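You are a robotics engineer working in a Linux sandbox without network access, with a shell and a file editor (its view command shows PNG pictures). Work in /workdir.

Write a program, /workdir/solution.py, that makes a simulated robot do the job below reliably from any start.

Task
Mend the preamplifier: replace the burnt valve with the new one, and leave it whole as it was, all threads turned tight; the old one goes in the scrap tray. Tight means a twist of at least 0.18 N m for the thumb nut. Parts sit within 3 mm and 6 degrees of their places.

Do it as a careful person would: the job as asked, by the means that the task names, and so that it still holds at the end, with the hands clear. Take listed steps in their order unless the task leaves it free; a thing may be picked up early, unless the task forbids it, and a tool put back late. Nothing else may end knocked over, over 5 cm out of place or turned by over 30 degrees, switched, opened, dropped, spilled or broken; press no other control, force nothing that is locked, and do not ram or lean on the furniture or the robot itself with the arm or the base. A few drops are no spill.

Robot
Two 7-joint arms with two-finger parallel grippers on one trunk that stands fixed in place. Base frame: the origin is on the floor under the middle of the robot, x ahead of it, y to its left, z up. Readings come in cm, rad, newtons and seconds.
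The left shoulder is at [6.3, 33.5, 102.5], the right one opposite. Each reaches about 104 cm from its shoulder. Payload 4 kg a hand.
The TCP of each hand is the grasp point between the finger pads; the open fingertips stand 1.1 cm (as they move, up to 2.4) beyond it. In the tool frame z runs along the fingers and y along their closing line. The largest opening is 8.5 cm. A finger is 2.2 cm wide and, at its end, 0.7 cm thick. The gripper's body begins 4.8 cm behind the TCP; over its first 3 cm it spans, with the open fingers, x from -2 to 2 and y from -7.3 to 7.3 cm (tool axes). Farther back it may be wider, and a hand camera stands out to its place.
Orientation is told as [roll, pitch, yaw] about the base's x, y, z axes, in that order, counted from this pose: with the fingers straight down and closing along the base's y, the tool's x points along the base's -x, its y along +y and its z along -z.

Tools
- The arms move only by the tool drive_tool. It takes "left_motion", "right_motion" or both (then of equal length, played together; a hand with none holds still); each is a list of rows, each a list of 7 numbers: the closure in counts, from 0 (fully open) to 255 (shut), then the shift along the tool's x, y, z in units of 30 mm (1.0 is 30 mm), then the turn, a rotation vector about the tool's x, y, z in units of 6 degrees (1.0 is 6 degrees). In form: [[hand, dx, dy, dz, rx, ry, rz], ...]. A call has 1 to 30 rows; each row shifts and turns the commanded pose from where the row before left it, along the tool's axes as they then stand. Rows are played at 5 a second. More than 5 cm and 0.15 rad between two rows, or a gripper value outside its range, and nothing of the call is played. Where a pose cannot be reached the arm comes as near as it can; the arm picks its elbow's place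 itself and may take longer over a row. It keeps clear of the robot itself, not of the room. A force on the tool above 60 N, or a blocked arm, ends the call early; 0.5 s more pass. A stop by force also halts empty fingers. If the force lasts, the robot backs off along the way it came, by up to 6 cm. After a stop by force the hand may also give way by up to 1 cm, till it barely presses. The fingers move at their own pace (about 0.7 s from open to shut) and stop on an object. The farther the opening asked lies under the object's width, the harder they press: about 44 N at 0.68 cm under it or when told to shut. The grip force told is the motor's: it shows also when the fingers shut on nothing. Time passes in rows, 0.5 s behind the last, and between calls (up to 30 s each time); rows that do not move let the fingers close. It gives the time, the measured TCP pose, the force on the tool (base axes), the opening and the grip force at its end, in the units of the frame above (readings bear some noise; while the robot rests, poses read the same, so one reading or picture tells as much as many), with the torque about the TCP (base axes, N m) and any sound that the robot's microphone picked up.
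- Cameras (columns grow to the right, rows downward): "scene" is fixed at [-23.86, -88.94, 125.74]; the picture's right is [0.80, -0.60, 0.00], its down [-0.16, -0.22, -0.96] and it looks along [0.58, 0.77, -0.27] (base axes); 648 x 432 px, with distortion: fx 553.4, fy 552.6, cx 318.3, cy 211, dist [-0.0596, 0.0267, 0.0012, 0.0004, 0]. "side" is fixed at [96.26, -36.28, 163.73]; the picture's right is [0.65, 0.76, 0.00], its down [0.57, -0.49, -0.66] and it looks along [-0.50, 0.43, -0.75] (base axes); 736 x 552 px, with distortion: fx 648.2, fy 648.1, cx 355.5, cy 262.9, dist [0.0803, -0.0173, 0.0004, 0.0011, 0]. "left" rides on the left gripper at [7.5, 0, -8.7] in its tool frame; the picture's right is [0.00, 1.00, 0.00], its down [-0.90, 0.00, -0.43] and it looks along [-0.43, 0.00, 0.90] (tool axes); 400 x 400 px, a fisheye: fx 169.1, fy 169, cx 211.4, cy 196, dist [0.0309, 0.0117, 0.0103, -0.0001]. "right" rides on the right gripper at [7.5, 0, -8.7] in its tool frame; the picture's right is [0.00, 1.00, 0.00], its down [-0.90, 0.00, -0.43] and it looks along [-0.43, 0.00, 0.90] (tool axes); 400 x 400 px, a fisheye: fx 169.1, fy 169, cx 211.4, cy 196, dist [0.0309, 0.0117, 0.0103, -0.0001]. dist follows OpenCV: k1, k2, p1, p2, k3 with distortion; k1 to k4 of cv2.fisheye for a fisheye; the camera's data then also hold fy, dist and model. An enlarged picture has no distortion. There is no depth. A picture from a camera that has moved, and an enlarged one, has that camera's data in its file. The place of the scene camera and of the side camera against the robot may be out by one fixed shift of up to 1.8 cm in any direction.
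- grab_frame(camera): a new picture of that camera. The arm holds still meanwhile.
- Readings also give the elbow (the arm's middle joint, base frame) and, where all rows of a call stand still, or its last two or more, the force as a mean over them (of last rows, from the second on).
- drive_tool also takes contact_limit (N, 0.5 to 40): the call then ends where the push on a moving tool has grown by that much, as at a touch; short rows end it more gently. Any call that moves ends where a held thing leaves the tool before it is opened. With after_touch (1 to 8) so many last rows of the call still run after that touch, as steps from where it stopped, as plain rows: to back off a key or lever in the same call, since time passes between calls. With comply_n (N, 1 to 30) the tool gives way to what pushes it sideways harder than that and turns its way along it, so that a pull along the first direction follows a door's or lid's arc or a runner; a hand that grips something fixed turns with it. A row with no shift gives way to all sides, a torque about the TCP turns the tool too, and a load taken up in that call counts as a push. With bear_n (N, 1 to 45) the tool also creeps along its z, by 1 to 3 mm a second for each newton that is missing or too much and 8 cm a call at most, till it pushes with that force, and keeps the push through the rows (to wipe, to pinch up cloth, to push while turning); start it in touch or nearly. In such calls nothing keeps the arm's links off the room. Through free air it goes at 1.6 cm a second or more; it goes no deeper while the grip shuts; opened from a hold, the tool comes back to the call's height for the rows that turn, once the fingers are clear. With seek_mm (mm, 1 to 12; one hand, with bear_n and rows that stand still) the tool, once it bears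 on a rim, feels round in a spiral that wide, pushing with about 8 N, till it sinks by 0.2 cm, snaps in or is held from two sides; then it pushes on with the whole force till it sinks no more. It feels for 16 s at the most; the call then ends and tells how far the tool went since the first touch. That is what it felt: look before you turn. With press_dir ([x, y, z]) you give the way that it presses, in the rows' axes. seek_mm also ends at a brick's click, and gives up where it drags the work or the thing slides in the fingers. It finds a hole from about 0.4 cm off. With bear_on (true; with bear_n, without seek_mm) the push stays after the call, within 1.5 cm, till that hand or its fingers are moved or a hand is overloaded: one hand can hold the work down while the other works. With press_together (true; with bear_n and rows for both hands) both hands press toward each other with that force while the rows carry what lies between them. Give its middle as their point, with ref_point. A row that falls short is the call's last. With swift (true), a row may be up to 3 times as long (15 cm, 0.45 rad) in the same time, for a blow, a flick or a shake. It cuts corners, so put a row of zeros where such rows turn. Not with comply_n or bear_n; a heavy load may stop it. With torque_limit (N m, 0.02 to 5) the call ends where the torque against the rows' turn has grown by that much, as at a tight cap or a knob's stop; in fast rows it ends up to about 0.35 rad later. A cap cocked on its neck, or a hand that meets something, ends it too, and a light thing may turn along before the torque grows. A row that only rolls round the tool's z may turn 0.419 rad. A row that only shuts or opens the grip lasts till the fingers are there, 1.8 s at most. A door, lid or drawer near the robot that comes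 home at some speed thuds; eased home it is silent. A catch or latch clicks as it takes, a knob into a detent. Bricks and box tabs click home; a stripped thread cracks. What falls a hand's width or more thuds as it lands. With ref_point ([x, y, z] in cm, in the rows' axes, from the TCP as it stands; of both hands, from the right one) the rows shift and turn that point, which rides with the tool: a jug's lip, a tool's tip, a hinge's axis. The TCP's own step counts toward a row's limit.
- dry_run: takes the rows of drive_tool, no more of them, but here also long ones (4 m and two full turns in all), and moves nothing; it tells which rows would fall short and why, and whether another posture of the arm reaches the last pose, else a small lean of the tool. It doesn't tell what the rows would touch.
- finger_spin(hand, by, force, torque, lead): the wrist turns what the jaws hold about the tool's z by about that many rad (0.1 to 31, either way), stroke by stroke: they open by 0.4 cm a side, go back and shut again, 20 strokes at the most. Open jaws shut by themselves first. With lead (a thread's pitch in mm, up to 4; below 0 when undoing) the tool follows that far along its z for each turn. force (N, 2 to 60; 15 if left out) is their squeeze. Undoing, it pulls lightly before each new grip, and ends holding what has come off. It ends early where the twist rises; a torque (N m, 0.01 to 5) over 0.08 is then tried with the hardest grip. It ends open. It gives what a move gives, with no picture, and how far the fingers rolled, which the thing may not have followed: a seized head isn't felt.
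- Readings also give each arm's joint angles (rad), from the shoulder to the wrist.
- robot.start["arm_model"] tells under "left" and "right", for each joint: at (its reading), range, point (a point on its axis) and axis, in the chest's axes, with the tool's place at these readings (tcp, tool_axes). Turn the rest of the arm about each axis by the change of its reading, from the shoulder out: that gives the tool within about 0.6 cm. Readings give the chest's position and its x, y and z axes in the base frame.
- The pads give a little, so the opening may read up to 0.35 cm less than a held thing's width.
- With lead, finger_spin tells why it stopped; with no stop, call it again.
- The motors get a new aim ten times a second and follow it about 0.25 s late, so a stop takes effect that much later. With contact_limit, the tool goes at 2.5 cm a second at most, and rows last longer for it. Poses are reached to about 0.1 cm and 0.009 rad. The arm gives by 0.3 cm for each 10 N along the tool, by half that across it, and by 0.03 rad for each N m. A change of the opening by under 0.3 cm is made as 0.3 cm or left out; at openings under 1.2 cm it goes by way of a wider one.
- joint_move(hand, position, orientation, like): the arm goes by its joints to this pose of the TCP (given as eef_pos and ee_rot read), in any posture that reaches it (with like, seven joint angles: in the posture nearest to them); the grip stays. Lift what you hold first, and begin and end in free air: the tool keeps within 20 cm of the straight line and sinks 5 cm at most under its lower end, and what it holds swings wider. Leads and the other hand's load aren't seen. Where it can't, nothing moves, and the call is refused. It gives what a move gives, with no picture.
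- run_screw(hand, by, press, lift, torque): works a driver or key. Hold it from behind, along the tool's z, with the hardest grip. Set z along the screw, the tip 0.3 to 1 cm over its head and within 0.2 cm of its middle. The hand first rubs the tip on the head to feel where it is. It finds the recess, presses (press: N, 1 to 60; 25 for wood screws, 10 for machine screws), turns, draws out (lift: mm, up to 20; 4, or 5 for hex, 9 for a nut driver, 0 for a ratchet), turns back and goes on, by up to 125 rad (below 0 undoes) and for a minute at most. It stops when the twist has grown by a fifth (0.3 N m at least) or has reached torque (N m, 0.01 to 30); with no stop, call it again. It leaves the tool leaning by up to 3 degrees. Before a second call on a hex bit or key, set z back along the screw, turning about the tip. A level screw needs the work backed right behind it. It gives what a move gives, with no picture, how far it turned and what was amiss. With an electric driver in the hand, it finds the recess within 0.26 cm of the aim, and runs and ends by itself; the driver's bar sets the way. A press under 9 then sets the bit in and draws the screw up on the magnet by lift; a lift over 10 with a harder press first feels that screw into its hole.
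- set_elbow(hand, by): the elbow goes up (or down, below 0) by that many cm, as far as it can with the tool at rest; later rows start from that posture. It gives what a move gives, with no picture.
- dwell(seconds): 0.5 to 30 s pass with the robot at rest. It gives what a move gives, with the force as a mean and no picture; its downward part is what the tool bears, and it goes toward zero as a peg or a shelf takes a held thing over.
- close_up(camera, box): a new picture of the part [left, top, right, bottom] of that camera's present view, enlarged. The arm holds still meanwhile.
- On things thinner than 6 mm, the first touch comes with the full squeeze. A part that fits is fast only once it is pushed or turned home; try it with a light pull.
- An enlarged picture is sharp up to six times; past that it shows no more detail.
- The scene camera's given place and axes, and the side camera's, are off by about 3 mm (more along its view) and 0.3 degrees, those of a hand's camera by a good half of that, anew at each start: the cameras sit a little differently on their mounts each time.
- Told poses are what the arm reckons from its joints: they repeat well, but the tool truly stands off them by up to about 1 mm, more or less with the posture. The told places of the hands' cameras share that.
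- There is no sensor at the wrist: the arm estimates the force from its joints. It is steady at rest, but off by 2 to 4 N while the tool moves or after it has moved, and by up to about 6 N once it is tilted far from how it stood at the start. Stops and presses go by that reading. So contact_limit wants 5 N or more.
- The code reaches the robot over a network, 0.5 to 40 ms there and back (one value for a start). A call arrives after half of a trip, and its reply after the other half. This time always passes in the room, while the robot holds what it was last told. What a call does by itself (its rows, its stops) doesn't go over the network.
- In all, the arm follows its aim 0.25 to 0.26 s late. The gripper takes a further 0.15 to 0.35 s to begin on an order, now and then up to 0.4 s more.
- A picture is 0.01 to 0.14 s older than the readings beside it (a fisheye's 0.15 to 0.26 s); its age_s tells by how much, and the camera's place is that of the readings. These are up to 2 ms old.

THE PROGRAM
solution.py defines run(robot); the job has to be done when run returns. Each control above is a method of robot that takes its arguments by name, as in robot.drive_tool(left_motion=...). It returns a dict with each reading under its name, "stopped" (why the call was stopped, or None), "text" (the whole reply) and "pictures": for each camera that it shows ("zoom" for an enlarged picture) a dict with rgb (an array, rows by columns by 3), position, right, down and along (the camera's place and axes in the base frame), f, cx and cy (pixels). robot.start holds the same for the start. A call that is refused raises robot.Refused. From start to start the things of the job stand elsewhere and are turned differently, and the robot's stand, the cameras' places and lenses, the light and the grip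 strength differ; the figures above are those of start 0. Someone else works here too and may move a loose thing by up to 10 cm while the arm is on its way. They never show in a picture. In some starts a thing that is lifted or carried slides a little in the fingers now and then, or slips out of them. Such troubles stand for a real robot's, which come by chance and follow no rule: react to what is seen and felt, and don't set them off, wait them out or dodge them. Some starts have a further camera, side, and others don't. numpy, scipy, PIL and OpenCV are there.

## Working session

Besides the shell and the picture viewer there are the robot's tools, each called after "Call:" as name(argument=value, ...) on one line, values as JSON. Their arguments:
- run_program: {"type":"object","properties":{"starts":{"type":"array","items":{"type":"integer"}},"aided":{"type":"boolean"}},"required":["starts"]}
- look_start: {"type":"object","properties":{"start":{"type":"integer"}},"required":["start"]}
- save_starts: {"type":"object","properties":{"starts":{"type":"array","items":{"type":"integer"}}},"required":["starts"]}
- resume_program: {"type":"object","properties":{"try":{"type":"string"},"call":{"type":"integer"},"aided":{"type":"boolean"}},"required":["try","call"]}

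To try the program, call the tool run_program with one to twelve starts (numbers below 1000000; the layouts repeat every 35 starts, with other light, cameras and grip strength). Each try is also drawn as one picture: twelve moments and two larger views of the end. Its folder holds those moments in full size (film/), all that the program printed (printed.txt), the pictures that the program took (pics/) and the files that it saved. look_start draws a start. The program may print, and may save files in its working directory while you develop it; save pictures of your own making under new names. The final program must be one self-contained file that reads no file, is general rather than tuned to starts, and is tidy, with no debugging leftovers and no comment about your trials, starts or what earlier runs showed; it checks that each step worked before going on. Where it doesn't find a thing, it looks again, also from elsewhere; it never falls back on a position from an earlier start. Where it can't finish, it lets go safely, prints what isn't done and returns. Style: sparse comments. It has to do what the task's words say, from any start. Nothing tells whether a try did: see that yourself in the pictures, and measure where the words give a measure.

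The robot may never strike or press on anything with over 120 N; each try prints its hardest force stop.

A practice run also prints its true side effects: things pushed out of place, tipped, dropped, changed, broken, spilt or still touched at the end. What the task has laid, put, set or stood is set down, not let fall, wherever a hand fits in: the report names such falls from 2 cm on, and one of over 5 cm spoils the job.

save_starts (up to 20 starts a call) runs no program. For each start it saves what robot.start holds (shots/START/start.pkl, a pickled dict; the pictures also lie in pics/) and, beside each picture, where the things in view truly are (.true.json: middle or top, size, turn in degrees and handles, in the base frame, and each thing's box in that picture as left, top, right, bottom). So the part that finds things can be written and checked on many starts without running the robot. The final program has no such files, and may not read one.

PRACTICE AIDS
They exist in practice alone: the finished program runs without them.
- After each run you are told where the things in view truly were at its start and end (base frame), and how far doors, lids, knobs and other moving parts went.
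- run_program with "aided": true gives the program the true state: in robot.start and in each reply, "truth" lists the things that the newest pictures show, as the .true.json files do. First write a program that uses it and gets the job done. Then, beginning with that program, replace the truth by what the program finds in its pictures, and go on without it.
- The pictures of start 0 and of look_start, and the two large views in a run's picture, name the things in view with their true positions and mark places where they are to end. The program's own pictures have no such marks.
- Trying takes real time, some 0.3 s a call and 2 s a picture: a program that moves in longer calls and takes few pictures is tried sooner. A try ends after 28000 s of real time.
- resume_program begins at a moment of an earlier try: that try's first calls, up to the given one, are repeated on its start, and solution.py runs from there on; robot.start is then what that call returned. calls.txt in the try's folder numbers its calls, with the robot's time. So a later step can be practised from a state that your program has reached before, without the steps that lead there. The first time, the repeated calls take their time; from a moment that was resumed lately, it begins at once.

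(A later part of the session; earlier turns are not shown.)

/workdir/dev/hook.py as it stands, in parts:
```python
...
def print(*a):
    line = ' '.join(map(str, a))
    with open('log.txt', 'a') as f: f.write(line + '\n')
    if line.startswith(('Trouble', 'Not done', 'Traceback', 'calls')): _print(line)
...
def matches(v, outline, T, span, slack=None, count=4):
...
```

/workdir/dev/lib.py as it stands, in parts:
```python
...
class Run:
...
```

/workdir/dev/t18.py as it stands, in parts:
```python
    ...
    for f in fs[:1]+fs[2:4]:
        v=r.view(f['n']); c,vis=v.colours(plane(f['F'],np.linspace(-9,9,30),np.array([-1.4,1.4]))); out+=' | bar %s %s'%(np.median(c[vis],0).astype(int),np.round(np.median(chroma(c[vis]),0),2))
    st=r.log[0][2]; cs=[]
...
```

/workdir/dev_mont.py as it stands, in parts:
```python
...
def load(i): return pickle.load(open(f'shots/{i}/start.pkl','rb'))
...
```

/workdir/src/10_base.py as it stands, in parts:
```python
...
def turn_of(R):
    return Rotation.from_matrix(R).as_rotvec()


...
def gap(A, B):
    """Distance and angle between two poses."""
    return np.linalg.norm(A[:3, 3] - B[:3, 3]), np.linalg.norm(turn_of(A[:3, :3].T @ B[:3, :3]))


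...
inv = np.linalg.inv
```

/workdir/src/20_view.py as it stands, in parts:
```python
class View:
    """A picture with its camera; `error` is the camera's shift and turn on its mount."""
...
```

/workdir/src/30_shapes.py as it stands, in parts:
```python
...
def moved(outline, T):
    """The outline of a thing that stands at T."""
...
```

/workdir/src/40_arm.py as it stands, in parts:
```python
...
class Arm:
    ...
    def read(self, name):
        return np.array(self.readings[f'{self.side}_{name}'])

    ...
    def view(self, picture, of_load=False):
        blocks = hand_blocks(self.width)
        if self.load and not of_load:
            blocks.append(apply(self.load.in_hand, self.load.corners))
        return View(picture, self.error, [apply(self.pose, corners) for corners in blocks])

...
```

```bash
cd /workdir && python - <<'E'
from PIL import Image
fs=['runs/042_start767/fit_%04d.jpg'%n for n in (664,665,669,670)]+['runs/042_start738/fit_%04d.jpg'%n for n in (201,208,215)]+['runs/042_start749/fit_0473.jpg']
W=Image.new('RGB',(1600,800))
for i,f in enumerate(fs): W.paste(Image.open(f).resize((400,400)),((i%4)*400,(i//4)*400))
W.save('dev/v.png')
E
sed -n '/#655 /,/#690 /p' runs/042_start767/log.txt | cut -c1-170
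```

```text
   #655 r drive n8  p[42.2, -4.89, 82.65] w2.40 F[-1.4, -1.7, 0.9] q[-0.1, 0.8, -0.5, 1.8, -0.5, 0.8, 2.2]
   #656 r drive n7  p[42.21, -4.88, 95.81] w2.40 F[0.9, -1.9, 0.0] q[-0.1, 0.6, -0.5, 1.6, -0.5, 1.1, 2.0]
   #657 r drive n28  p[39.06, 3.6, 95.7] w2.40 F[0.2, 1.5, 2.0] q[1.6, 0.6, 0.6, 1.6, 0.4, 1.1, -1.8]
   #658 r drive n1  p[39.06, 3.49, 95.83] w2.40 F[-0.4, 1.6, 1.9] q[1.6, 0.6, 0.6, 1.6, 0.4, 1.1, -1.8]
  fit #660 sight_load [40.11, 2.95, 94.76] y-30.56 t2.8,-1.5 share [0.83, 0.83, 0.71] moved [-0.03, -0.07, -0.2] y-0.00 t-3.1,-0.0 | 
   #661 r drive n2  p[42.05, 1.88, 95.57] w2.40 F[-1.1, 0.1, 1.3] q[1.6, 0.7, 0.6, 1.6, 0.4, 1.0, -1.8]
   #662 r drive n1  p[42.09, 1.89, 95.66] w2.40 F[0.8, 0.2, 2.1] q[1.6, 0.7, 0.7, 1.6, 0.4, 1.0, -1.8]
  fit #664 fit_amplifier [40.95, 11.26, 76.9] y-90.30 t0.0,-0.0 share [0.2, 0.0, 0.0] moved [-0.24, 0.64, -0.0] y0.08 t-0.0,0.0 | 
  fit #665 fit_amplifier [50.5, 17.02, 76.9] y-90.47 t-0.0,-0.0 share [0.44, 0.42, 0.4] moved [-6.06, 10.15, -0.0] y-0.09 t0.0,0.0 | 
   #666 r drive n2  p[39.0, 3.71, 95.66] w2.40 F[-1.1, 0.6, 1.3] q[1.7, 0.7, 0.6, 1.6, 0.4, 1.1, -1.9]
   #667 r drive n1  p[39.04, 3.58, 95.62] w2.40 F[-2.2, 0.1, 0.1] q[1.7, 0.7, 0.6, 1.6, 0.4, 1.1, -1.9]
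  fit #669 fit_amplifier [40.21, 11.02, 76.9] y-90.02 t-0.0,0.0 share [0.46, 0.46] moved [0.0, -0.1, 0.0] y0.35 t-0.0,-0.0 | 
  fit #670 fit_amplifier [40.25, 10.97, 76.9] y-89.95 t-0.0,-0.0 share [0.46, 0.48, 0.43] moved [0.05, -0.07, 0.0] y0.42 t-0.0,-0.0 | 
Trouble: the amplifier is not in sight.
   #672 r drive n6  p[34.47, -5.98, 95.63] w2.40 F[-0.8, 0.5, 1.3] q[1.9, 0.3, 0.8, 2.3, 1.0, 0.6, -2.1]
   #673 r drive n1  p[34.43, -5.92, 95.63] w2.40 F[-1.1, 1.0, 0.6] q[1.9, 0.3, 0.8, 2.3, 1.0, 0.6, -2.1]
  fit #675 sight_load [35.63, -5.84, 94.59] y-0.62 t-0.1,-0.1 share [0.89, 0.89, 0.89] moved [-0.02, -0.04, 0.04] y0.00 t0.3,-0.0 | 
   #676 r drive n30 {'contact_limit': 8.0} p[34.36, -5.99, 81.16] w2.40 F[0.1, 1.3, 2.5] q[1.0, 0.7, -0.4, 2.4, 1.7, 1.0, -3.0]
   #677 r drive n1  p[34.35, -6.0, 81.03] w2.40 F[0.2, 0.7, 2.3] q[1.0, 0.7, -0.4, 2.4, 1.7, 1.0, -3.0]
  fit #679 sight_load [35.64, -5.89, 79.96] y-0.62 t0.4,-0.1 share [0.87, 0.86, 0.86] moved [-0.01, -0.01, 0.06] y0.00 t-0.5,-0.0 | 
   #680 r drive n1  p[34.45, -5.98, 81.13] w2.40 F[-0.5, -0.1, 0.8] q[1.0, 0.8, -0.4, 2.4, 1.7, 1.0, -3.0]
   #681 r drive n1  p[34.34, -5.99, 81.12] w2.40 F[0.7, 0.3, 1.6] q[1.0, 0.8, -0.4, 2.4, 1.7, 1.0, -3.0]
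   #682 r drive n12 {'contact_limit': 6.0} p[34.38, -5.92, 79.53] w2.40 F[-2.4, 0.1, 1.8] q[1.0, 0.8, -0.5, 2.4, 1.8, 1.1, -3.1] stopped=stopped in row 10 (right hand): t
   #683 r drive n1  p[34.38, -5.92, 79.53] w4.40 F[-2.2, -0.1, 1.9] q[1.0, 0.8, -0.5, 2.4, 1.8, 1.1, -3.1]
   #684 r drive n5  p[34.38, -5.93, 95.56] w4.40 F[0.1, -1.0, -0.2] q[0.8, 0.3, -0.6, 2.3, 1.3, 1.0, -2.3]
  fit #686 sight:set_down [35.74, -5.79, 78.64] y-0.46 t-0.0,0.0 share [0.95, 0.95, 0.24] moved [0.11, 0.11, 0.14] y0.00 t-0.0,0.0 | 
   #687 r drive n21  p[39.5, -12.43, 95.4] w4.40 F[-0.2, 0.2, 1.7] q[-0.2, 0.6, -1.2, 1.8, 0.6, 1.2, 1.0]
   #688 r drive n1  p[39.36, -12.42, 95.26] w4.40 F[0.2, -1.2, 1.7] q[-0.2, 0.6, -1.2, 1.8, 0.6, 1.2, 1.0]
   #689 r drive n1  p[39.36, -12.43, 95.27] w4.40 F[0.3, -1.5, 1.8] q[-0.2, 0.6, -1.2, 1.8, 0.6, 1.2, 1.0]
  fit #691 sight:locate [35.75, -5.77, 78.6] y119.63 t-0.0,-0.0 share [0.98, 0.98, 0.37] moved [0.01, -0.01, 0.1] y-0.00 t0.0,0.0 | 
   #692 r drive n1  p[39.38, -12.41, 95.39] w4.40 F[0.4, -1.1, 1.4] q[-0.2, 0.6, -1.2, 1.8, 0.6, 1.2, 1.0]
   #693 r drive n3  p[35.74, -5.8, 95.37] w4.40 F[0.8, -1.6, 2.4] q[0.0, 0.6, -1.1, 1.8, 0.6, 1.2, 0.8]
   #694 r drive n27 {'contact_limit': 8.0} p[35.72, -5.84, 81.83] w4.40 F[0.4, -1.7, 0.8] q[0.1, 0.8, -0.9, 1.9, 0.8, 0.9, 0.6]
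   #695 r drive n1  p[35.71, -5.72, 81.98] w4.40 F[0.1, -1.9, 0.3] q[0.1, 0.8, -0.9, 2.0, 0.8, 0.8, 0.6]
  fit #697 sight:locate [35.76, -5.76, 78.59] y119.63 t-0.0,0.0 share [0.83, 0.83, 0.28] moved [0.0, -0.01, 0.09] y-0.00 t0.0,-0.0 | 
  LOC #697 right nut True [35.76, -5.77, 78.5] y119.63 t-0.0,0.0 by [0.01, 0.02, 0.0] 
   #698 r drive n1  p[35.8, -5.83, 81.94] w4.40 F[-0.7, -1.7, -0.3] q[0.1, 0.8, -0.9, 1.9, 0.8, 0.9, 0.6]
   #699 r drive n5 {'contact_limit': 8.0} p[35.76, -5.74, 79.95] w4.40 F[0.8, -2.7, 1.2] q[0.2, 0.8, -0.9, 2.0, 0.9, 0.8, 0.6]
   #700 r drive n1  p[35.78, -5.76, 79.98] w4.40 F[0.0, -0.9, 3.5] q[0.2, 0.8, -0.9, 2.0, 0.9, 0.8, 0.5]
   #701 r drive n7 {'contact_limit': 6.0} p[35.78, -5.77, 79.08] w4.43 F[0.8, -1.2, 3.6] q[0.2, 0.8, -0.9, 2.0, 0.9, 0.8, 0.5] stopped=stopped in row 7 (right hand): the 
   #702 r drive n1  p[35.8, -5.75, 79.38] w4.40 F[1.2, -1.0, 2.6] q[0.2, 0.8, -0.9, 2.0, 0.9, 0.8, 0.5]
   #703 r drive n1  p[35.78, -5.77, 79.39] w4.40 F[0.9, -1.2, 3.1] q[0.2, 0.8, -0.9, 2.0, 0.9, 0.8, 0.5]
   #704 r drive n1  p[35.71, -5.78, 79.29] w4.40 F[-0.5, -2.7, 1.8] q[0.2, 0.8, -0.9, 2.0, 0.9, 0.8, 0.5]
   #705 r drive n1  p[35.78, -5.8, 79.41] w4.40 F[-3.1, -3.0, 1.2] q[0.2, 0.8, -0.9, 2.0, 0.9, 0.8, 0.5]
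   #706 r drive n1  p[35.78, -5.79, 79.42] w2.57 F[-2.5, -2.5, 0.7] q[0.2, 0.8, -0.9, 2.0, 0.9, 0.8, 0.5]
   #707 r drive n8  p[35.75, -5.77, 82.4] w2.57 F[0.3, -0.8, 0.7] q[0.1, 0.8, -0.9, 1.9, 0.8, 0.9, 0.6]
   #708 r drive n7  p[35.84, -5.86, 95.5] w2.57 F[-1.7, -1.5, 1.5] q[-0.0, 0.6, -1.1, 1.8, 0.6, 1.2, 0.8]
   #709 r drive n1  p[35.84, -5.85, 95.53] w2.57 F[-1.3, -1.1, 1.7] q[-0.0, 0.6, -1.1, 1.8, 0.6, 1.2, 0.8]
   #710 r drive n12  p[40.19, 2.81, 95.67] w2.43 F[0.1, -0.6, 0.7] q[0.4, 0.6, -0.6, 1.5, 0.4, 1.2, -0.6]
   #711 r drive n1  p[40.3, 2.82, 95.55] w2.43 F[0.5, -2.0, 1.1] q[0.4, 0.6, -0.6, 1.4, 0.4, 1.2, -0.6]
  fit #713 sight_load [40.24, 2.93, 94.95] y29.61 t-0.2,-0.3 share [0.66, 0.58, 0.47] moved [-0.03, -0.13, -0.33] y-0.00 t0.5,-0.0 | 
   #714 r drive n4  p[34.79, -0.15, 95.42] w2.43 F[0.1, 0.0, 1.8] q[0.4, 0.5, -0.6, 1.6, 0.3, 1.1, -0.6]
   #715 r drive n1  p[34.89, -0.2, 95.39] w2.43 F[0.6, -0.2, 0.4] q[0.4, 0.5, -0.6, 1.6, 0.3, 1.1, -0.6]
  fit #717 fit_amplifier [40.26, 11.07, 76.9] y-90.42 t-0.0,-0.0 share [0.91, 0.91] moved [-0.05, -0.06, -0.0] y-0.04 t-0.0,-0.0 | 
  fit #718 sight_target [40.2, 2.86, 91.3] y-90.42 t-0.0,-0.0 share [0.97, 0.97] moved [0.01, 0.0, 0.0] y0.00 t-0.0,-0.0 | 
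   #719 r drive n4  p[40.2, 2.65, 95.31] w2.43 F[-0.4, -1.5, 0.4] q[0.4, 0.6, -0.6, 1.4, 0.4, 1.2, -0.6]
   #720 r drive n3 {'contact_limit': 8.0} p[40.3, 2.84, 94.3] w2.43 F[1.1, 0.1, 2.2] q[0.4, 0.6, -0.6, 1.5, 0.4, 1.2, -0.6]
   #721 r drive n1  p[40.3, 2.73, 94.23] w2.43 F[-1.2, -0.1, 0.3] q[0.4, 0.6, -0.6, 1.5, 0.4, 1.2, -0.6]
  fit #723 sight_load [40.2, 2.86, 93.61] y29.62 t-0.7,-0.1 share [0.69, 0.57, 0.51] moved [-0.01, -0.03, 0.0] y-0.00 t0.8,0.0 | 
   #724 r drive n1  p[40.29, 2.73, 94.19] w2.43 F[-2.0, 0.3, 0.5] q[0.4, 0.6, -0.6, 1.4, 0.4, 1.2, -0.6]
   #725 r drive n12 {'contact_limit': 6.0} p[40.24, 2.79, 93.76] w2.43 F[-0.3, -1.1, 1.9] q[0.4, 0.6, -0.6, 1.5, 0.4, 1.2, -0.6] stopped=stopped in row 6 (right hand): th
  fit #727 sight_load [40.18, 2.87, 93.18] y29.62 t-1.4,-0.9 share [0.63, 0.62, 0.59] moved [-0.01, 0.06, -0.01] y-0.00 t1.5,0.0 | 
   #728 r drive n10 {'contact_limit': 6.0} p[40.23, 2.68, 93.77] w2.43 F[0.0, -0.9, 0.5] q[0.4, 0.6, -0.6, 1.5, 0.4, 1.2, -0.6] stopped=stopped in row 3 (right hand): the
  fit #730 sight_load [40.15, 2.81, 93.18] y29.62 t-0.7,-0.5 share [0.74, 0.72, 0.58] moved [-0.0, -0.06, 0.01] y0.00 t-0.9,0.0 | 
   #731 r drive n10 {'bear_n': 8, 'seek_mm': 4} p[40.47, 2.86, 92.93] w2.40 F[0.3, -0.8, 2.0] q[0.4, 0.6, -0.6, 1.5, 0.4, 1.2, -0.6] stopped=stopped in row 10 (right hand
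   #732 r drive n5 {'contact_limit': 6.0} p[40.47, 2.86, 92.93] w2.40 F[0.5, -1.4, 1.9] q[0.4, 0.6, -0.6, 1.5, 0.4, 1.2, -0.6] stopped=stopped in row 3 (right hand): the 
   #733 r drive n1  p[40.47, 2.85, 92.93] w4.40 F[0.4, -1.8, 1.6] q[0.4, 0.6, -0.6, 1.5, 0.4, 1.2, -0.6]
   #734 r drive n1  p[40.48, 2.83, 95.38] w4.40 F[0.2, -0.7, 2.3] q[0.4, 0.6, -0.6, 1.4, 0.3, 1.2, -0.6]
   #735 r drive n4  p[32.62, 3.02, 95.35] w4.40 F[1.8, -0.2, 0.0] q[0.6, 0.5, -0.5, 1.6, 0.2, 1.1, -1.2]
   #736 r drive n1  p[32.58, 3.09, 95.38] w4.40 F[-0.1, -1.6, 1.3] q[0.6, 0.5, -0.5, 1.6, 0.2, 1.1, -1.2]
   #737 r drive n1  p[32.6, 3.08, 95.37] w4.40 F[0.0, -1.6, 1.1] q[0.6, 0.5, -0.5, 1.6, 0.2, 1.1, -1.2]
  fit #739 sight:locate [40.2, 2.84, 92.02] y-0.42 t-0.0,-0.0 share [0.85, 0.85, 0.2] moved [0.0, -0.03, -0.03] y-0.00 t-0.0,-0.0 | 
   #740 r drive n3  p[40.27, 2.82, 95.44] w4.40 F[0.5, -1.0, 2.1] q[0.5, 0.6, -0.5, 1.4, 0.3, 1.2, -1.0]
   #741 r drive n1  p[40.09, 2.77, 95.56] w4.40 F[-0.4, -0.1, 1.2] q[0.5, 0.6, -0.5, 1.5, 0.3, 1.2, -1.0]
  fit #743 sight:locate [40.14, 2.85, 91.97] y-0.42 t0.0,-0.0 share [0.82, 0.82, 0.29] moved [-0.06, 0.02, -0.08] y-0.00 t0.0,-0.0 | 
  LOC #743 right nut True [40.2, 2.85, 92.05] y-0.42 t0.0,-0.0 by [0.0, -0.01, 0.0] 
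   #744 r drive n1  p[40.23, 2.9, 95.54] w4.40 F[-1.8, 0.1, 1.1] q[0.5, 0.6, -0.5, 1.5, 0.3, 1.2, -1.0]
   #745 r drive n5 {'contact_limit': 8.0} p[40.16, 2.87, 93.11] w4.40 F[0.5, -0.2, 2.6] q[0.5, 0.6, -0.5, 1.5, 0.3, 1.1, -1.1]
   #746 r drive n1  p[40.2, 2.84, 93.26] w4.40 F[0.1, -0.1, 1.5] q[0.5, 0.6, -0.5, 1.5, 0.3, 1.1, -1.0]
   #747 r drive n1  p[40.19, 2.85, 93.16] w4.40 F[0.9, -0.1, 2.2] q[0.5, 0.6, -0.5, 1.5, 0.3, 1.1, -1.0]
   #748 r drive n1  p[40.2, 2.88, 93.19] w4.40 F[0.5, -0.9, 1.3] q[0.5, 0.6, -0.5, 1.5, 0.3, 1.1, -1.1]
   #749 r drive n1  p[40.22, 2.84, 93.2] w4.40 F[0.8, -0.9, 2.5] q[0.5, 0.6, -0.5, 1.5, 0.3, 1.1, -1.1]
   #750 r finge n0 {'by': 31} p[40.36, 2.81, 92.95] w3.83 F[-1.4, -0.7, 1.3] q[1.4, 0.7, 1.0, 1.5, -0.6, 1.3, -3.1] fingers rolled=15.359
   #751 r drive n1  p[40.36, 2.81, 92.95] w4.43 F[-1.3, -0.4, 1.4] q[1.4, 0.7, 1.0, 1.5, -0.6, 1.3, -3.1]
   #752 r drive n1  p[40.3, 2.8, 95.45] w4.43 F[-2.1, -0.1, 2.0] q[1.4, 0.7, 1.1, 1.5, -0.6, 1.3, -3.1]
   #753 r drive n17  p[33.88, 6.86, 95.34] w4.43 F[0.5, -0.3, 2.6] q[1.3, 0.5, 0.6, 1.5, -0.3, 1.2, -1.2]
   #754 r drive n1  p[33.68, 6.77, 95.35] w4.43 F[1.1, 0.6, 1.9] q[1.3, 0.5, 0.6, 1.5, -0.3, 1.2, -1.2]
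   #755 r drive n1  p[33.69, 6.79, 95.35] w4.43 F[0.8, 0.5, 2.0] q[1.3, 0.5, 0.6, 1.5, -0.3, 1.2, -1.2]
  fit #757 sight:locate [40.18, 2.85, 91.8] y-30.42 t-0.0,-0.0 share [0.9, 0.9, 0.18] moved [-0.02, -0.01, -0.01] y-0.00 t0.0,-0.0 | 
   #758 r drive n3  p[40.19, 2.86, 95.38] w4.43 F[0.1, 1.7, 2.1] q[1.2, 0.6, 0.6, 1.5, -0.3, 1.2, -1.1]
   #759 r drive n1  p[40.13, 2.86, 95.26] w4.43 F[-1.0, 0.4, 1.0] q[1.2, 0.6, 0.6, 1.5, -0.3, 1.2, -1.1]
  fit #761 sight:locate [40.26, 2.86, 91.88] y-30.42 t0.0,-0.0 share [0.84, 0.84, 0.28] moved [0.06, 0.04, 0.07] y-0.00 t0.0,-0.0 | 
  LOC #761 right nut True [40.21, 2.89, 91.81] y-30.42 t0.0,-0.0 by [0.0, 0.04, 0.0] 
   #762 r drive n1  p[40.2, 2.86, 95.26] w4.43 F[-1.9, 0.1, 2.8] q[1.2, 0.6, 0.6, 1.5, -0.3, 1.2, -1.1]
   #763 r drive n5 {'contact_limit': 8.0} p[40.26, 2.84, 92.96] w4.43 F[-0.6, -2.0, 3.1] q[1.2, 0.6, 0.6, 1.5, -0.3, 1.1, -1.1]
   #764 r drive n1  p[40.22, 2.91, 92.96] w4.43 F[-1.7, -1.4, 2.3] q[1.2, 0.6, 0.6, 1.5, -0.3, 1.1, -1.1]
   #765 r drive n1  p[40.22, 2.89, 92.95] w4.43 F[-2.0, -0.9, 2.0] q[1.2, 0.6, 0.6, 1.5, -0.3, 1.1, -1.1]
   #766 r finge n0 {'by': 31} p[40.32, 2.75, 92.77] w3.59 F[-1.1, -0.1, 1.1] q[1.4, 0.7, 1.1, 1.5, -0.6, 1.3, -3.1] fingers rolled=14.835
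   #767 r drive n1  p[40.32, 2.75, 92.77] w4.40 F[-0.7, -0.1, 1.2] q[1.4, 0.7, 1.1, 1.5, -0.6, 1.3, -3.1]
   #768 r drive n1  p[40.29, 2.83, 95.41] w4.40 F[-0.2, -0.9, 0.9] q[1.4, 0.7, 1.1, 1.5, -0.6, 1.3, -3.1]
   #769 r drive n17  p[33.75, 6.73, 95.38] w4.40 F[-1.3, -1.5, 2.1] q[1.3, 0.5, 0.6, 1.5, -0.3, 1.2, -1.2]
   #770 r drive n1  p[33.69, 6.86, 95.3] w4.40 F[-1.0, -0.5, 2.5] q[1.3, 0.5, 0.6, 1.5, -0.3, 1.2, -1.2]
   #771 r drive n1  p[33.71, 6.86, 95.3] w4.40 F[-1.2, 0.1, 2.4] q[1.3, 0.5, 0.6, 1.5, -0.3, 1.2, -1.2]
  fit #773 sight:locate [40.21, 2.89, 91.45] y-30.42 t0.0,0.0 share [0.92, 0.92, 0.22] moved [0.0, 0.0, -0.12] y-0.00 t0.0,0.0 | 
   #774 r drive n1  p[33.69, 6.85, 95.43] w4.40 F[-0.9, -0.9, 0.7] q[1.3, 0.5, 0.6, 1.5, -0.3, 1.2, -1.2]
   #775 r drive n3  p[40.21, 2.99, 95.34] w4.40 F[-0.4, -0.3, 1.5] q[1.2, 0.6, 0.6, 1.5, -0.3, 1.2, -1.1]
   #776 r drive n1  p[40.24, 2.84, 95.06] w4.40 F[0.1, 0.1, 2.3] q[1.2, 0.6, 0.6, 1.5, -0.3, 1.2, -1.1]
  fit #778 sight:locate [40.24, 2.87, 91.66] y-30.42 t0.0,-0.0 share [0.8, 0.8, 0.31] moved [0.04, -0.0, 0.09] y-0.00 t0.0,0.0 | 
  LOC #778 right nut True [40.2, 2.89, 91.57] y-30.42 t0.0,-0.0 by [-0.0, 0.0, 0.0] 
   #779 r drive n1  p[40.22, 2.93, 95.04] w4.40 F[-0.5, -0.7, 1.2] q[1.2, 0.6, 0.6, 1.5, -0.3, 1.2, -1.1]
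   #780 r drive n5 {'contact_limit': 8.0} p[40.16, 2.89, 92.66] w4.40 F[-0.3, -2.3, 2.1] q[1.2, 0.6, 0.6, 1.5, -0.3, 1.1, -1.1]
   #781 r drive n1  p[40.2, 2.87, 92.78] w4.40 F[0.5, -2.5, 0.3] q[1.2, 0.6, 0.6, 1.5, -0.3, 1.1, -1.1]
   #782 r drive n1  p[40.2, 2.88, 92.77] w4.40 F[0.4, -2.4, 0.6] q[1.2, 0.6, 0.6, 1.5, -0.3, 1.1, -1.1]
   #783 r drive n1  p[40.19, 2.86, 92.66] w4.40 F[1.1, -2.6, 1.3] q[1.2, 0.6, 0.6, 1.5, -0.3, 1.1, -1.0]
   #784 r drive n1  p[40.19, 2.87, 92.67] w4.40 F[1.3, -2.6, 1.5] q[1.2, 0.6, 0.6, 1.5, -0.3, 1.1, -1.0]
   #785 r finge n0 {'by': 31} p[40.3, 2.76, 92.69] w3.59 F[-0.2, -1.5, 2.9] q[1.2, 0.6, 0.7, 1.5, -0.4, 1.1, -2.3] stopped=the twist at the wrist rose to the torque asked
   #786 r drive n1  p[40.3, 2.76, 92.7] w4.40 F[-0.2, -1.7, 3.0] q[1.2, 0.6, 0.7, 1.5, -0.4, 1.1, -2.3]
   #787 r drive n1  p[40.26, 2.8, 95.41] w4.40 F[0.9, 0.3, 2.1] q[1.2, 0.6, 0.7, 1.5, -0.4, 1.2, -2.3]
   #788 r drive n10  p[33.79, 6.83, 95.32] w4.40 F[0.7, -1.4, 1.9] q[1.2, 0.5, 0.3, 1.5, -0.2, 1.1, -1.3]
   #789 r drive n1  p[33.69, 6.85, 95.43] w4.40 F[1.2, -2.4, 1.4] q[1.2, 0.5, 0.3, 1.5, -0.2, 1.2, -1.3]
   #790 r drive n1  p[33.7, 6.85, 95.4] w4.40 F[1.0, -2.3, 1.4] q[1.2, 0.5, 0.3, 1.5, -0.2, 1.2, -1.3]
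  fit #792 sight:locate [40.2, 2.87, 91.33] y-30.42 t0.0,-0.0 share [0.95, 0.95, 0.17] moved [0.01, -0.02, -0.12] y-0.00 t0.0,-0.0 | 
   #793 r drive n3  p[40.28, 2.9, 95.35] w4.40 F[-1.3, -0.5, 2.0] q[1.0, 0.5, 0.3, 1.5, -0.2, 1.2, -1.2]
   #794 r drive n1  p[40.1, 2.86, 94.8] w4.40 F[1.4, -0.8, 0.7] q[1.0, 0.5, 0.3, 1.5, -0.2, 1.1, -1.2]
  fit #796 sight:locate [40.26, 2.85, 91.56] y-30.42 t0.0,-0.0 share [0.82, 0.82, 0.35] moved [0.06, 0.01, 0.1] y-0.00 t0.0,-0.0 | 
  LOC #796 right nut True [40.21, 2.88, 91.45] y-30.42 t0.0,-0.0 by [0.0, -0.01, 0.0] 
   #797 r drive n1  p[40.22, 2.81, 94.84] w4.40 F[0.6, -1.6, 1.7] q[1.0, 0.5, 0.3, 1.5, -0.2, 1.2, -1.2]
   #798 r drive n5 {'contact_limit': 8.0} p[40.14, 2.88, 92.59] w4.40 F[-0.6, -1.6, 2.4] q[1.0, 0.6, 0.3, 1.5, -0.2, 1.1, -1.2]
   #799 r drive n1  p[40.26, 2.88, 92.62] w4.40 F[-0.1, -2.0, 3.1] q[1.0, 0.6, 0.3, 1.5, -0.2, 1.1, -1.2]
   #800 r drive n1  p[40.26, 2.9, 92.61] w4.40 F[1.3, -1.6, 0.3] q[1.0, 0.6, 0.3, 1.5, -0.2, 1.1, -1.2]
   #801 r drive n1  p[40.22, 2.84, 92.6] w4.40 F[1.5, -1.2, 1.0] q[1.0, 0.6, 0.3, 1.5, -0.2, 1.1, -1.2]
   #802 r finge n0 {'by': 31} p[40.34, 2.77, 92.61] w3.83 F[0.4, -0.6, 0.9] q[1.1, 0.6, 0.5, 1.5, -0.3, 1.1, -0.9] stopped=the twist at the wrist rose to the torque asked
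   #803 r drive n1  p[40.34, 2.77, 92.62] w4.43 F[0.4, -0.8, 0.8] q[1.1, 0.6, 0.5, 1.5, -0.3, 1.1, -0.9]
   #804 r drive n1  p[40.35, 2.75, 95.36] w4.43 F[1.0, 0.0, -0.1] q[1.1, 0.6, 0.6, 1.5, -0.3, 1.2, -0.9]
   #805 r drive n3  p[33.63, 6.87, 95.31] w4.43 F[0.3, -1.7, 2.2] q[1.3, 0.5, 0.6, 1.5, -0.3, 1.2, -1.2]
   #806 r drive n1  p[33.75, 6.79, 95.48] w4.43 F[-0.6, -2.9, 2.0] q[1.3, 0.5, 0.6, 1.5, -0.3, 1.2, -1.2]
   #807 r drive n1  p[33.71, 6.79, 95.44] w4.43 F[0.3, -3.1, 1.7] q[1.3, 0.5, 0.6, 1.5, -0.3, 1.2, -1.2]
  fit #809 sight:locate [40.18, 2.83, 91.36] y-30.42 t0.0,-0.0 share [0.92, 0.91, 0.22] moved [0.0, -0.05, -0.1] y-0.00 t0.0,-0.0 | 
   #810 r drive n3  p[40.2, 2.82, 95.22] w4.43 F[0.6, 0.0, 0.4] q[1.2, 0.6, 0.6, 1.5, -0.3, 1.2, -1.1]
   #811 r drive n1  p[40.23, 2.77, 95.0] w4.43 F[-1.3, -1.8, 1.7] q[1.2, 0.6, 0.6, 1.5, -0.3, 1.2, -1.1]
  fit #813 sight:locate [40.25, 2.86, 91.54] y-30.42 t0.0,-0.0 share [0.82, 0.81, 0.32] moved [0.05, 0.06, 0.09] y-0.00 t0.0,-0.0 | 
  LOC #813 right nut True [40.21, 2.88, 91.45] y-30.42 t0.0,-0.0 by [0.01, 0.0, 0.0] 
   #814 r drive n1  p[40.16, 2.95, 94.95] w4.43 F[-1.0, -1.7, 2.2] q[1.2, 0.6, 0.6, 1.5, -0.3, 1.2, -1.1]
   #815 r drive n5 {'contact_limit': 8.0} p[40.25, 2.88, 92.59] w4.43 F[1.4, 0.1, 1.7] q[1.2, 0.6, 0.6, 1.5, -0.3, 1.1, -1.0]
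   #816 r drive n1  p[40.26, 2.9, 92.65] w4.43 F[1.4, 0.0, 1.7] q[1.2, 0.6, 0.6, 1.5, -0.3, 1.1, -1.0]
   #817 r drive n1  p[40.16, 2.93, 92.56] w4.43 F[0.8, -0.5, 2.1] q[1.2, 0.6, 0.6, 1.5, -0.3, 1.1, -1.0]
   #818 r drive n1  p[40.15, 2.83, 92.58] w4.43 F[0.6, 0.0, 1.9] q[1.2, 0.6, 0.6, 1.5, -0.3, 1.1, -1.0]
   #819 r drive n1  p[40.26, 2.9, 92.56] w4.43 F[0.7, -0.8, 1.2] q[1.2, 0.6, 0.6, 1.5, -0.3, 1.1, -1.0]
   #820 r finge n0 {'by': 31} p[40.16, 2.8, 92.55] w3.81 F[1.5, -1.3, 1.1] q[1.1, 0.6, 0.5, 1.5, -0.3, 1.1, -0.9] stopped=the twist at the wrist rose to the torque asked 
   #821 r drive n1  p[40.16, 2.8, 92.54] w4.40 F[1.3, -1.1, 1.2] q[1.1, 0.6, 0.5, 1.5, -0.3, 1.1, -0.9]
   #822 r drive n1  p[40.18, 2.85, 95.44] w4.40 F[0.9, 0.3, 3.1] q[1.1, 0.5, 0.5, 1.5, -0.3, 1.2, -0.9]
   #823 r drive n3  p[33.69, 6.76, 95.33] w4.40 F[1.4, -0.5, 1.1] q[1.3, 0.5, 0.5, 1.5, -0.3, 1.2, -1.3]
   #824 r drive n1  p[33.78, 6.8, 95.35] w4.40 F[-0.4, -0.8, 0.4] q[1.3, 0.5, 0.5, 1.5, -0.3, 1.2, -1.2]
   #825 r drive n1  p[33.76, 6.8, 95.36] w4.40 F[-0.6, -0.4, 0.4] q[1.3, 0.5, 0.5, 1.5, -0.3, 1.2, -1.2]
  fit #827 sight:locate [40.19, 2.86, 91.32] y-30.42 t-0.0,-0.0 share [0.92, 0.92, 0.21] moved [-0.0, -0.02, -0.13] y-0.00 t0.0,-0.0 | 
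   #828 r drive n3  p[40.12, 2.92, 95.38] w4.40 F[1.7, -0.9, 1.6] q[1.1, 0.5, 0.5, 1.5, -0.3, 1.2, -1.1]
   #829 r drive n1  p[40.23, 2.77, 94.84] w4.40 F[-0.3, -0.4, 2.2] q[1.1, 0.6, 0.5, 1.5, -0.3, 1.2, -1.1]
  fit #831 sight:locate [40.25, 2.85, 91.55] y-30.42 t0.0,-0.0 share [0.79, 0.79, 0.28] moved [0.06, 0.02, 0.1] y-0.00 t0.0,0.0 | 
  LOC #831 right nut True [40.2, 2.88, 91.45] y-30.42 t0.0,-0.0 by [-0.0, 0.01, 0.0] 
Done: screw on the right nut.
   #832 r drive n1  p[40.21, 2.79, 95.29] w4.40 F[0.6, -2.3, 1.6] q[1.1, 0.5, 0.5, 1.5, -0.3, 1.2, -1.1]
   #833 r drive n6  p[40.22, 2.72, 113.96] w4.40 F[0.1, -1.4, 0.2] q[1.1, 0.5, 0.6, 1.0, -0.2, 1.7, -1.2]
   #834 r joint n0  p[50.06, -39.53, 115.53] w4.40 F[0.2, 1.0, 0.0] q[-0.1, 0.3, 0.0, 1.1, -0.0, 1.7, 1.2]
calls 835 real 2120 began 20:00:51
```

View /workdir/dev/v.png

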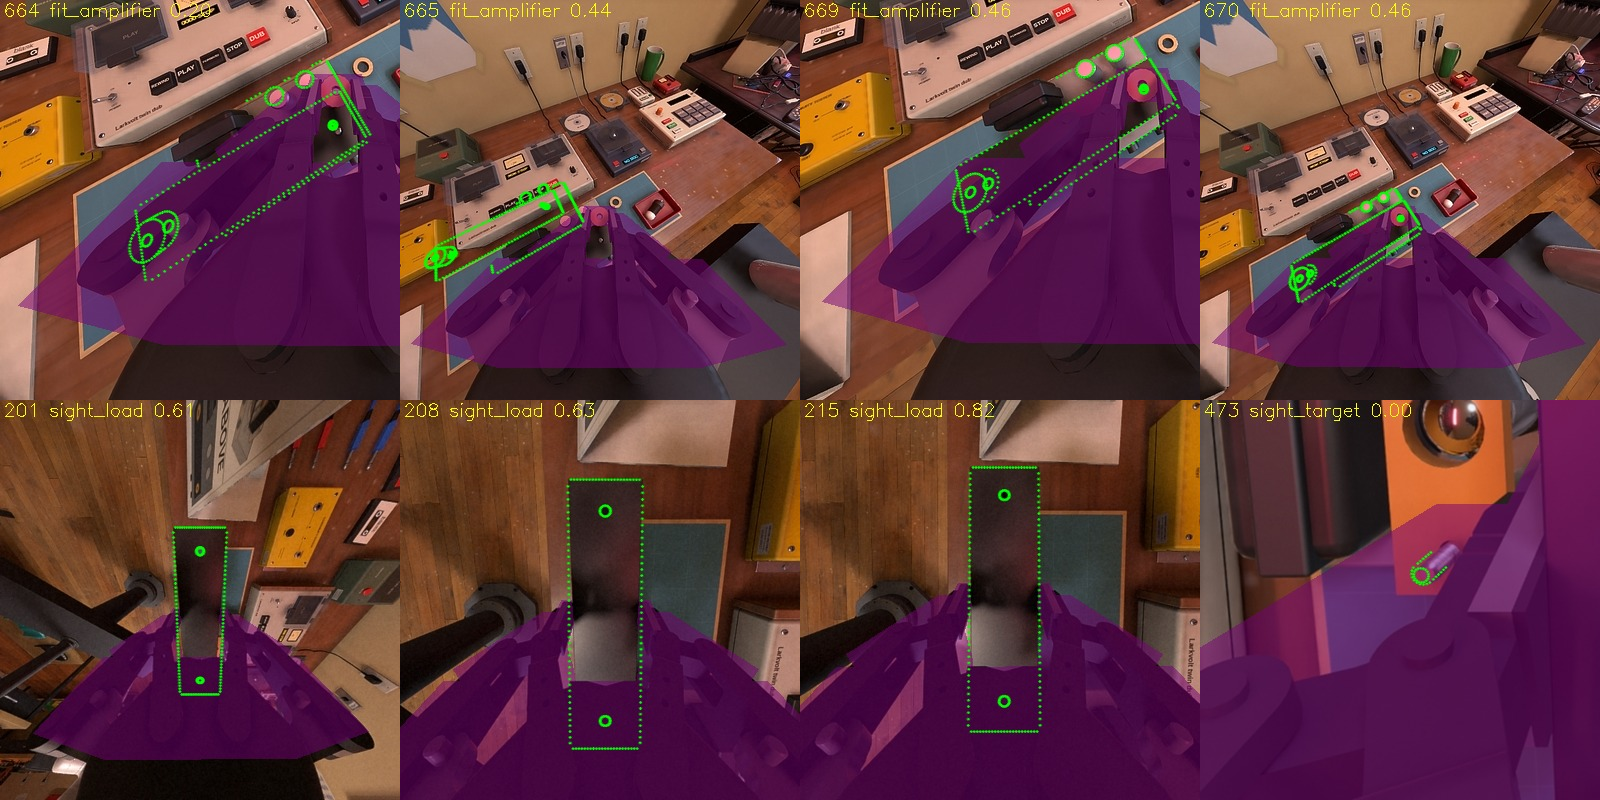

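```bash
cd /workdir && sed -n '/#193 /,/#226 /p' runs/042_start738/log.txt | sed 's/ q\[[^]]*\]//' | cut -c1-165; python - <<'E'
from PIL import Image
import glob
print(sorted(glob.glob('runs/042_start738/fit_0[12]*'))[-22:-8])
E
```

```text
   #193 r drive n1  p[55.73, -45.04, 88.57] w8.53 F[-2.0, -0.5, -0.2]
   #194 r drive n1  p[55.67, -45.11, 88.54] w8.53 F[-2.7, -0.2, -0.3]
   #195 r drive n1  p[55.64, -45.04, 88.57] w5.60 F[-3.2, 0.1, -0.3]
   #196 r drive n8  p[55.64, -45.09, 91.51] w5.60 F[-2.1, 0.1, -4.3]
   #197 r drive n5  p[55.64, -45.12, 100.73] w5.60 F[-1.3, 0.4, -2.2]
   #198 r drive n13  p[68.95, -24.72, 100.74] w5.60 F[0.0, -0.7, -1.9]
   #199 r drive n1  p[69.02, -24.61, 100.78] w5.60 F[0.0, 0.0, -2.5]
  fit #201 sight_load [69.17, -24.37, 100.67] y-134.48 t11.4,11.4 share [0.61, 0.3, 0.3] moved [-0.05, -0.06, 1.21] y-0.04 t-16.1,0.0 | 
   #202 r drive n2  p[69.09, -24.61, 104.57] w5.60 F[-1.3, 0.0, -4.6]
   #203 r drive n3  p[68.85, -24.85, 101.98] w5.60 F[-2.7, -1.9, -2.5]
   #204 r drive n30 {'contact_limit': 8.0} p[68.89, -24.87, 88.9] w5.60 F[-0.3, -0.2, -1.8] stopped=stopped in row 29 (right hand): the force on the tool changed by 
   #205 r drive n4 {'contact_limit': 8.0} p[68.8, -24.95, 87.57] w5.60 F[-1.5, -0.5, 2.3]
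   #206 r drive n1  p[68.84, -24.94, 87.57] w5.60 F[-4.1, -1.6, 6.4]
  fit #208 sight_load [69.13, -24.57, 86.89] y-134.64 t4.6,5.0 share [0.63, 0.63, 0.63] moved [-0.02, 0.0, 0.66] y0.00 t-6.9,0.0 | 
   #209 r drive n1  p[68.82, -25.16, 87.63] w5.60 F[-2.9, -0.8, 2.1]
   #210 r drive n1  p[68.77, -25.12, 87.62] w5.60 F[-1.7, -2.4, 0.3]
   #211 r drive n1  p[68.64, -25.01, 87.62] w5.60 F[-2.3, -1.1, -2.1]
   #212 r drive n1  p[68.71, -25.1, 87.71] w5.60 F[-2.1, -1.1, -4.0]
   #213 r drive n11 {'contact_limit': 6.0} p[68.73, -25.03, 87.62] w5.60 F[-3.3, -0.8, -3.7] stopped=stopped in row 4 (right hand): the force on the tool changed by 
  fit #215 sight_load [69.21, -24.46, 86.16] y-134.40 t2.9,2.9 share [0.82, 0.82, 0.82] moved [-0.03, 0.01, 0.86] y0.01 t-4.1,0.0 | 
   #216 r drive n1  p[68.69, -25.11, 87.62] w8.53 F[-2.3, -0.4, -1.3]
   #217 r drive n3  p[68.69, -25.06, 95.49] w8.53 F[-1.5, 0.0, -1.4]
  fit #219 sight:set_down [69.06, -24.57, 85.7] y-134.45 t-0.0,-0.0 share [0.99, 0.99, 0.62] moved [-0.08, -0.05, -0.04] y0.08 t0.0,-0.0 | 
Done: take off the cage.
   #220 r drive n9  p[51.46, -49.05, 95.49] w8.53 F[-2.6, -1.2, -0.9]
   #221 r drive n1  p[51.71, -48.98, 95.46] w8.53 F[-2.1, -1.6, -0.7]
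   #222 r drive n1  p[51.7, -48.97, 95.47] w5.24 F[-1.8, -1.0, -1.3]
  fit #224 sight:locate [55.66, -45.04, 89.35] y-134.11 t0.0,-0.0 share [0.98, 0.98] moved [-0.09, -0.05, 0.06] y0.42 t-0.0,0.0 | 
   #225 r drive n2  p[55.74, -45.08, 95.44] w5.24 F[-1.5, -0.1, -0.3]
   #226 r drive n5 {'contact_limit': 8.0} p[55.63, -45.0, 93.27] w5.24 F[-1.0, -0.2, 0.1]
['runs/042_start738/fit_0153.jpg', 'runs/042_start738/fit_0165.jpg', 'runs/042_start738/fit_0169.jpg', 'runs/042_start738/fit_0177.jpg', 'runs/042_start738/fit_0183.jpg', 'runs/042_start738/fit_0188.jpg', 'runs/042_start738/fit_0201.jpg', 'runs/042_start738/fit_0208.jpg', 'runs/042_start738/fit_0215.jpg', 'runs/042_start738/fit_0219.jpg', 'runs/042_start738/fit_0224.jpg', 'runs/042_start738/fit_0229.jpg', 'runs/042_start738/fit_0242.jpg', 'runs/042_start738/fit_0246.jpg']
```

```bash
cd /workdir && cat dev/lib.py | head -40; cat > dev/t30.py <<'E'
exec(open('dev/lib.py').read())
# iterate sight_load on the same picture
for d in sorted(sum([glob.glob('runs/'+g) for g in sys.argv[1:]],[])):
    r=Run(d[5:]); fits=pickle.load(open(d+'/fits.pkl','rb'))
    for f in fits:
        if f['who']!='sight_load' or np.all(np.less(gap(f['T']@f['in_hand'],f['P']),(0.35,0.07))): continue
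        out={'cage':cage_outline,'clamp bar':bar_outline,'burnt valve':burnt_outline,'new valve':valve_outline}.get(f['load'],nut_outline)
        v=View(r.pic(f['n']),f['error'],f['cover']); ih=f['in_hand']; tool=f['tool']; s='%s %d %s'%(d[5:],f['n'],f['load'])
        for k in range(4):
            T,share=matches(v,moved(out,ih),tool,(1, 0.15, 1, 0, 0.2, 0), (0.08, 0.12, 0.4, 0.004, 0.08, 0.004))[0]
            ih=inv(tool)@T@ih; D=ih@inv(f['in_hand'])
            s+=' | %.2f z%.2f p%.0f'%(share,(ih-f['in_hand'])[2,3],np.degrees(turn_of(D[:3,:3])[1]))
        print(s)
E
grep -n "def " dev/lib.py
```

```text
import pickle,sys,glob,time
for _f in sorted(glob.glob('/workdir/src/*.py')): exec(compile(open(_f).read(),_f,'exec'))
def overlay(view,outline,T,label='',size=500):
    s=size/view.rgb.shape[1]
    im=cv2.resize(view.rgb[...,::-1],None,fx=s,fy=s,interpolation=cv2.INTER_CUBIC)
    m=cv2.resize(view.mask(),im.shape[1::-1])
    im[(m>.2)&(m<.8)]=(255,0,255)
    if outline is not None:
        for p in (trace(view,outline,T)[0]+.5)*s-.5:
            if np.abs(p).max()<5000: cv2.circle(im,(int(p[0]*16),int(p[1]*16)),16,(0,255,0),-1,cv2.LINE_AA,4)
    cv2.putText(im,label,(3,14),0,.5,(0,255,255),1)
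    out=np.zeros((size,size,3),np.uint8); out[:im.shape[0]]=im[:size]
    return out
def sheet(ims,cols=3,name='v/m.png'):
    ims=list(ims)
    while len(ims)%cols: ims.append(ims[0]*0)
    cv2.imwrite(name,np.vstack([np.hstack(ims[i:i+cols]) for i in range(0,len(ims),cols)]))
def show(T): return '%s yaw %.2f tilt %.2f,%.2f'%(np.round(T[:3,3],3),np.degrees(yaw_of(T)),*np.degrees(T[:2,2]))
def unpack(p): return {**p,'rgb':cv2.imdecode(p['rgb'],1)}
class Run:
    def __init__(s,name):
        s.log=pickle.load(open(f'/workdir/runs/{name}/log.pkl','rb')); s.fits=pickle.load(open(f'/workdir/runs/{name}/fits.pkl','rb')); s.by={f['n']:f for f in s.fits}
    def view(s,n,error=None):
        f=s.by[n]; p=list(s.log[n][2]['pictures'].values())[0]
        return View(unpack(p),f['error'] if error is None else error,f['cover'])
    def truth(s,n,name): return [t for t in s.log[n][2].get('truth') or [] if t['name']==name and 'centre' in t]
def score(v,edges,T,blur=1.0):
    px,nr,_=trace(v,lambda e:edges,T)
    return np.log1p(v.edge_strength(px[None],nr[None,:,::-1]*(1,-1),blur)/.03).mean()
def peaks(xs,ys,k=3):
    ys=np.array(ys); i=[j for j in range(1,len(ys)-1) if ys[j]>ys[j-1] and ys[j]>=ys[j+1]]; i.sort(key=lambda j:-ys[j])
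    return ' '.join('%.2f(%.1f)'%(xs[j],ys[j]) for j in i[:k])
3:def overlay(view,outline,T,label='',size=500):
14:def sheet(ims,cols=3,name='v/m.png'):
18:def show(T): return '%s yaw %.2f tilt %.2f,%.2f'%(np.round(T[:3,3],3),np.degrees(yaw_of(T)),*np.degrees(T[:2,2]))
19:def unpack(p): return {**p,'rgb':cv2.imdecode(p['rgb'],1)}
21:    def __init__(s,name):
23:    def view(s,n,error=None):
26:    def truth(s,n,name): return [t for t in s.log[n][2].get('truth') or [] if t['name']==name and 'centre' in t]
27:def score(v,edges,T,blur=1.0):
30:def peaks(xs,ys,k=3):
```

```bash
cd /workdir && python - <<'E'
s=open('dev/t30.py').read()
s=s.replace("v=View(r.pic(f['n']),f['error'],f['cover'])","v=r.view(f['n'])")
open('dev/t30.py','w').write(s)
E
timeout 560 python dev/t30.py '042_*' '041_*' '035_*' 2>&1 | cut -c1-200 | tail -40
```

```text
035_start13 293 cage | 0.73 z0.67 p-6 | 0.80 z1.14 p-3 | 0.91 z1.51 p-1 | 0.95 z1.69 p0
035_start13 297 cage | 0.88 z0.75 p2 | 0.93 z0.94 p4 | 0.93 z0.98 p4 | 0.94 z0.99 p4
035_start17 629 cage | 0.84 z0.53 p-0 | 0.90 z0.62 p0 | 0.90 z0.63 p1 | 0.92 z0.64 p1
035_start20 240 cage | 0.97 z1.03 p-0 | 0.98 z1.14 p0 | 0.98 z1.15 p1 | 0.99 z1.15 p1
035_start26 959 right nut | 0.72 z-0.39 p1 | 0.76 z-0.39 p2 | 0.75 z-0.38 p2 | 0.77 z-0.37 p2
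035_start30 282 clamp bar | 0.91 z0.37 p1 | 0.92 z0.41 p0 | 0.93 z0.41 p0 | 0.93 z0.41 p-0
041_start1 402 cage | 0.85 z0.48 p0 | 0.86 z0.53 p1 | 0.86 z0.54 p1 | 0.86 z0.54 p1
041_start13 205 cage | 0.74 z0.92 p-5 | 0.86 z1.39 p-2 | 0.93 z1.64 p-1 | 0.97 z1.74 p0
041_start13 209 cage | 0.97 z0.67 p4 | 0.98 z0.79 p5 | 0.98 z0.80 p5 | 0.98 z0.80 p5
041_start13 245 cage | 0.80 z0.72 p-0 | 0.83 z0.82 p1 | 0.83 z0.84 p1 | 0.83 z0.84 p1
041_start22 304 cage | 0.71 z0.63 p-6 | 0.75 z0.80 p-6 | 0.75 z0.89 p-5 | 0.77 z1.00 p-4
041_start26 194 right nut | 0.73 z-0.37 p1 | 0.75 z-0.38 p1 | 0.75 z-0.38 p1 | 0.73 z-0.39 p1
041_start709 488 cage | 0.94 z0.79 p0 | 0.95 z0.88 p1 | 0.94 z0.90 p1 | 0.93 z0.91 p1
041_start8 311 cage | 0.89 z0.58 p-1 | 0.91 z0.67 p0 | 0.93 z0.69 p0 | 0.93 z0.70 p0
042_start736 269 clamp bar | 0.85 z0.42 p-0 | 0.87 z0.56 p0 | 0.86 z0.58 p0 | 0.86 z0.58 p0
042_start738 201 cage | 0.61 z1.26 p-16 | 0.70 z1.62 p-16 | 0.74 z1.90 p-15 | 0.79 z2.08 p-14
042_start738 208 cage | 0.63 z0.69 p-7 | 0.73 z1.17 p-6 | 0.78 z1.41 p-5 | 0.80 z1.55 p-5
042_start738 215 cage | 0.82 z0.87 p-4 | 0.85 z1.08 p-4 | 0.87 z1.13 p-3 | 0.87 z1.16 p-3
042_start767 713 right nut | 0.66 z-0.34 p0 | 0.71 z-0.35 p2 | 0.72 z-0.34 p1 | 0.72 z-0.33 p1
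```

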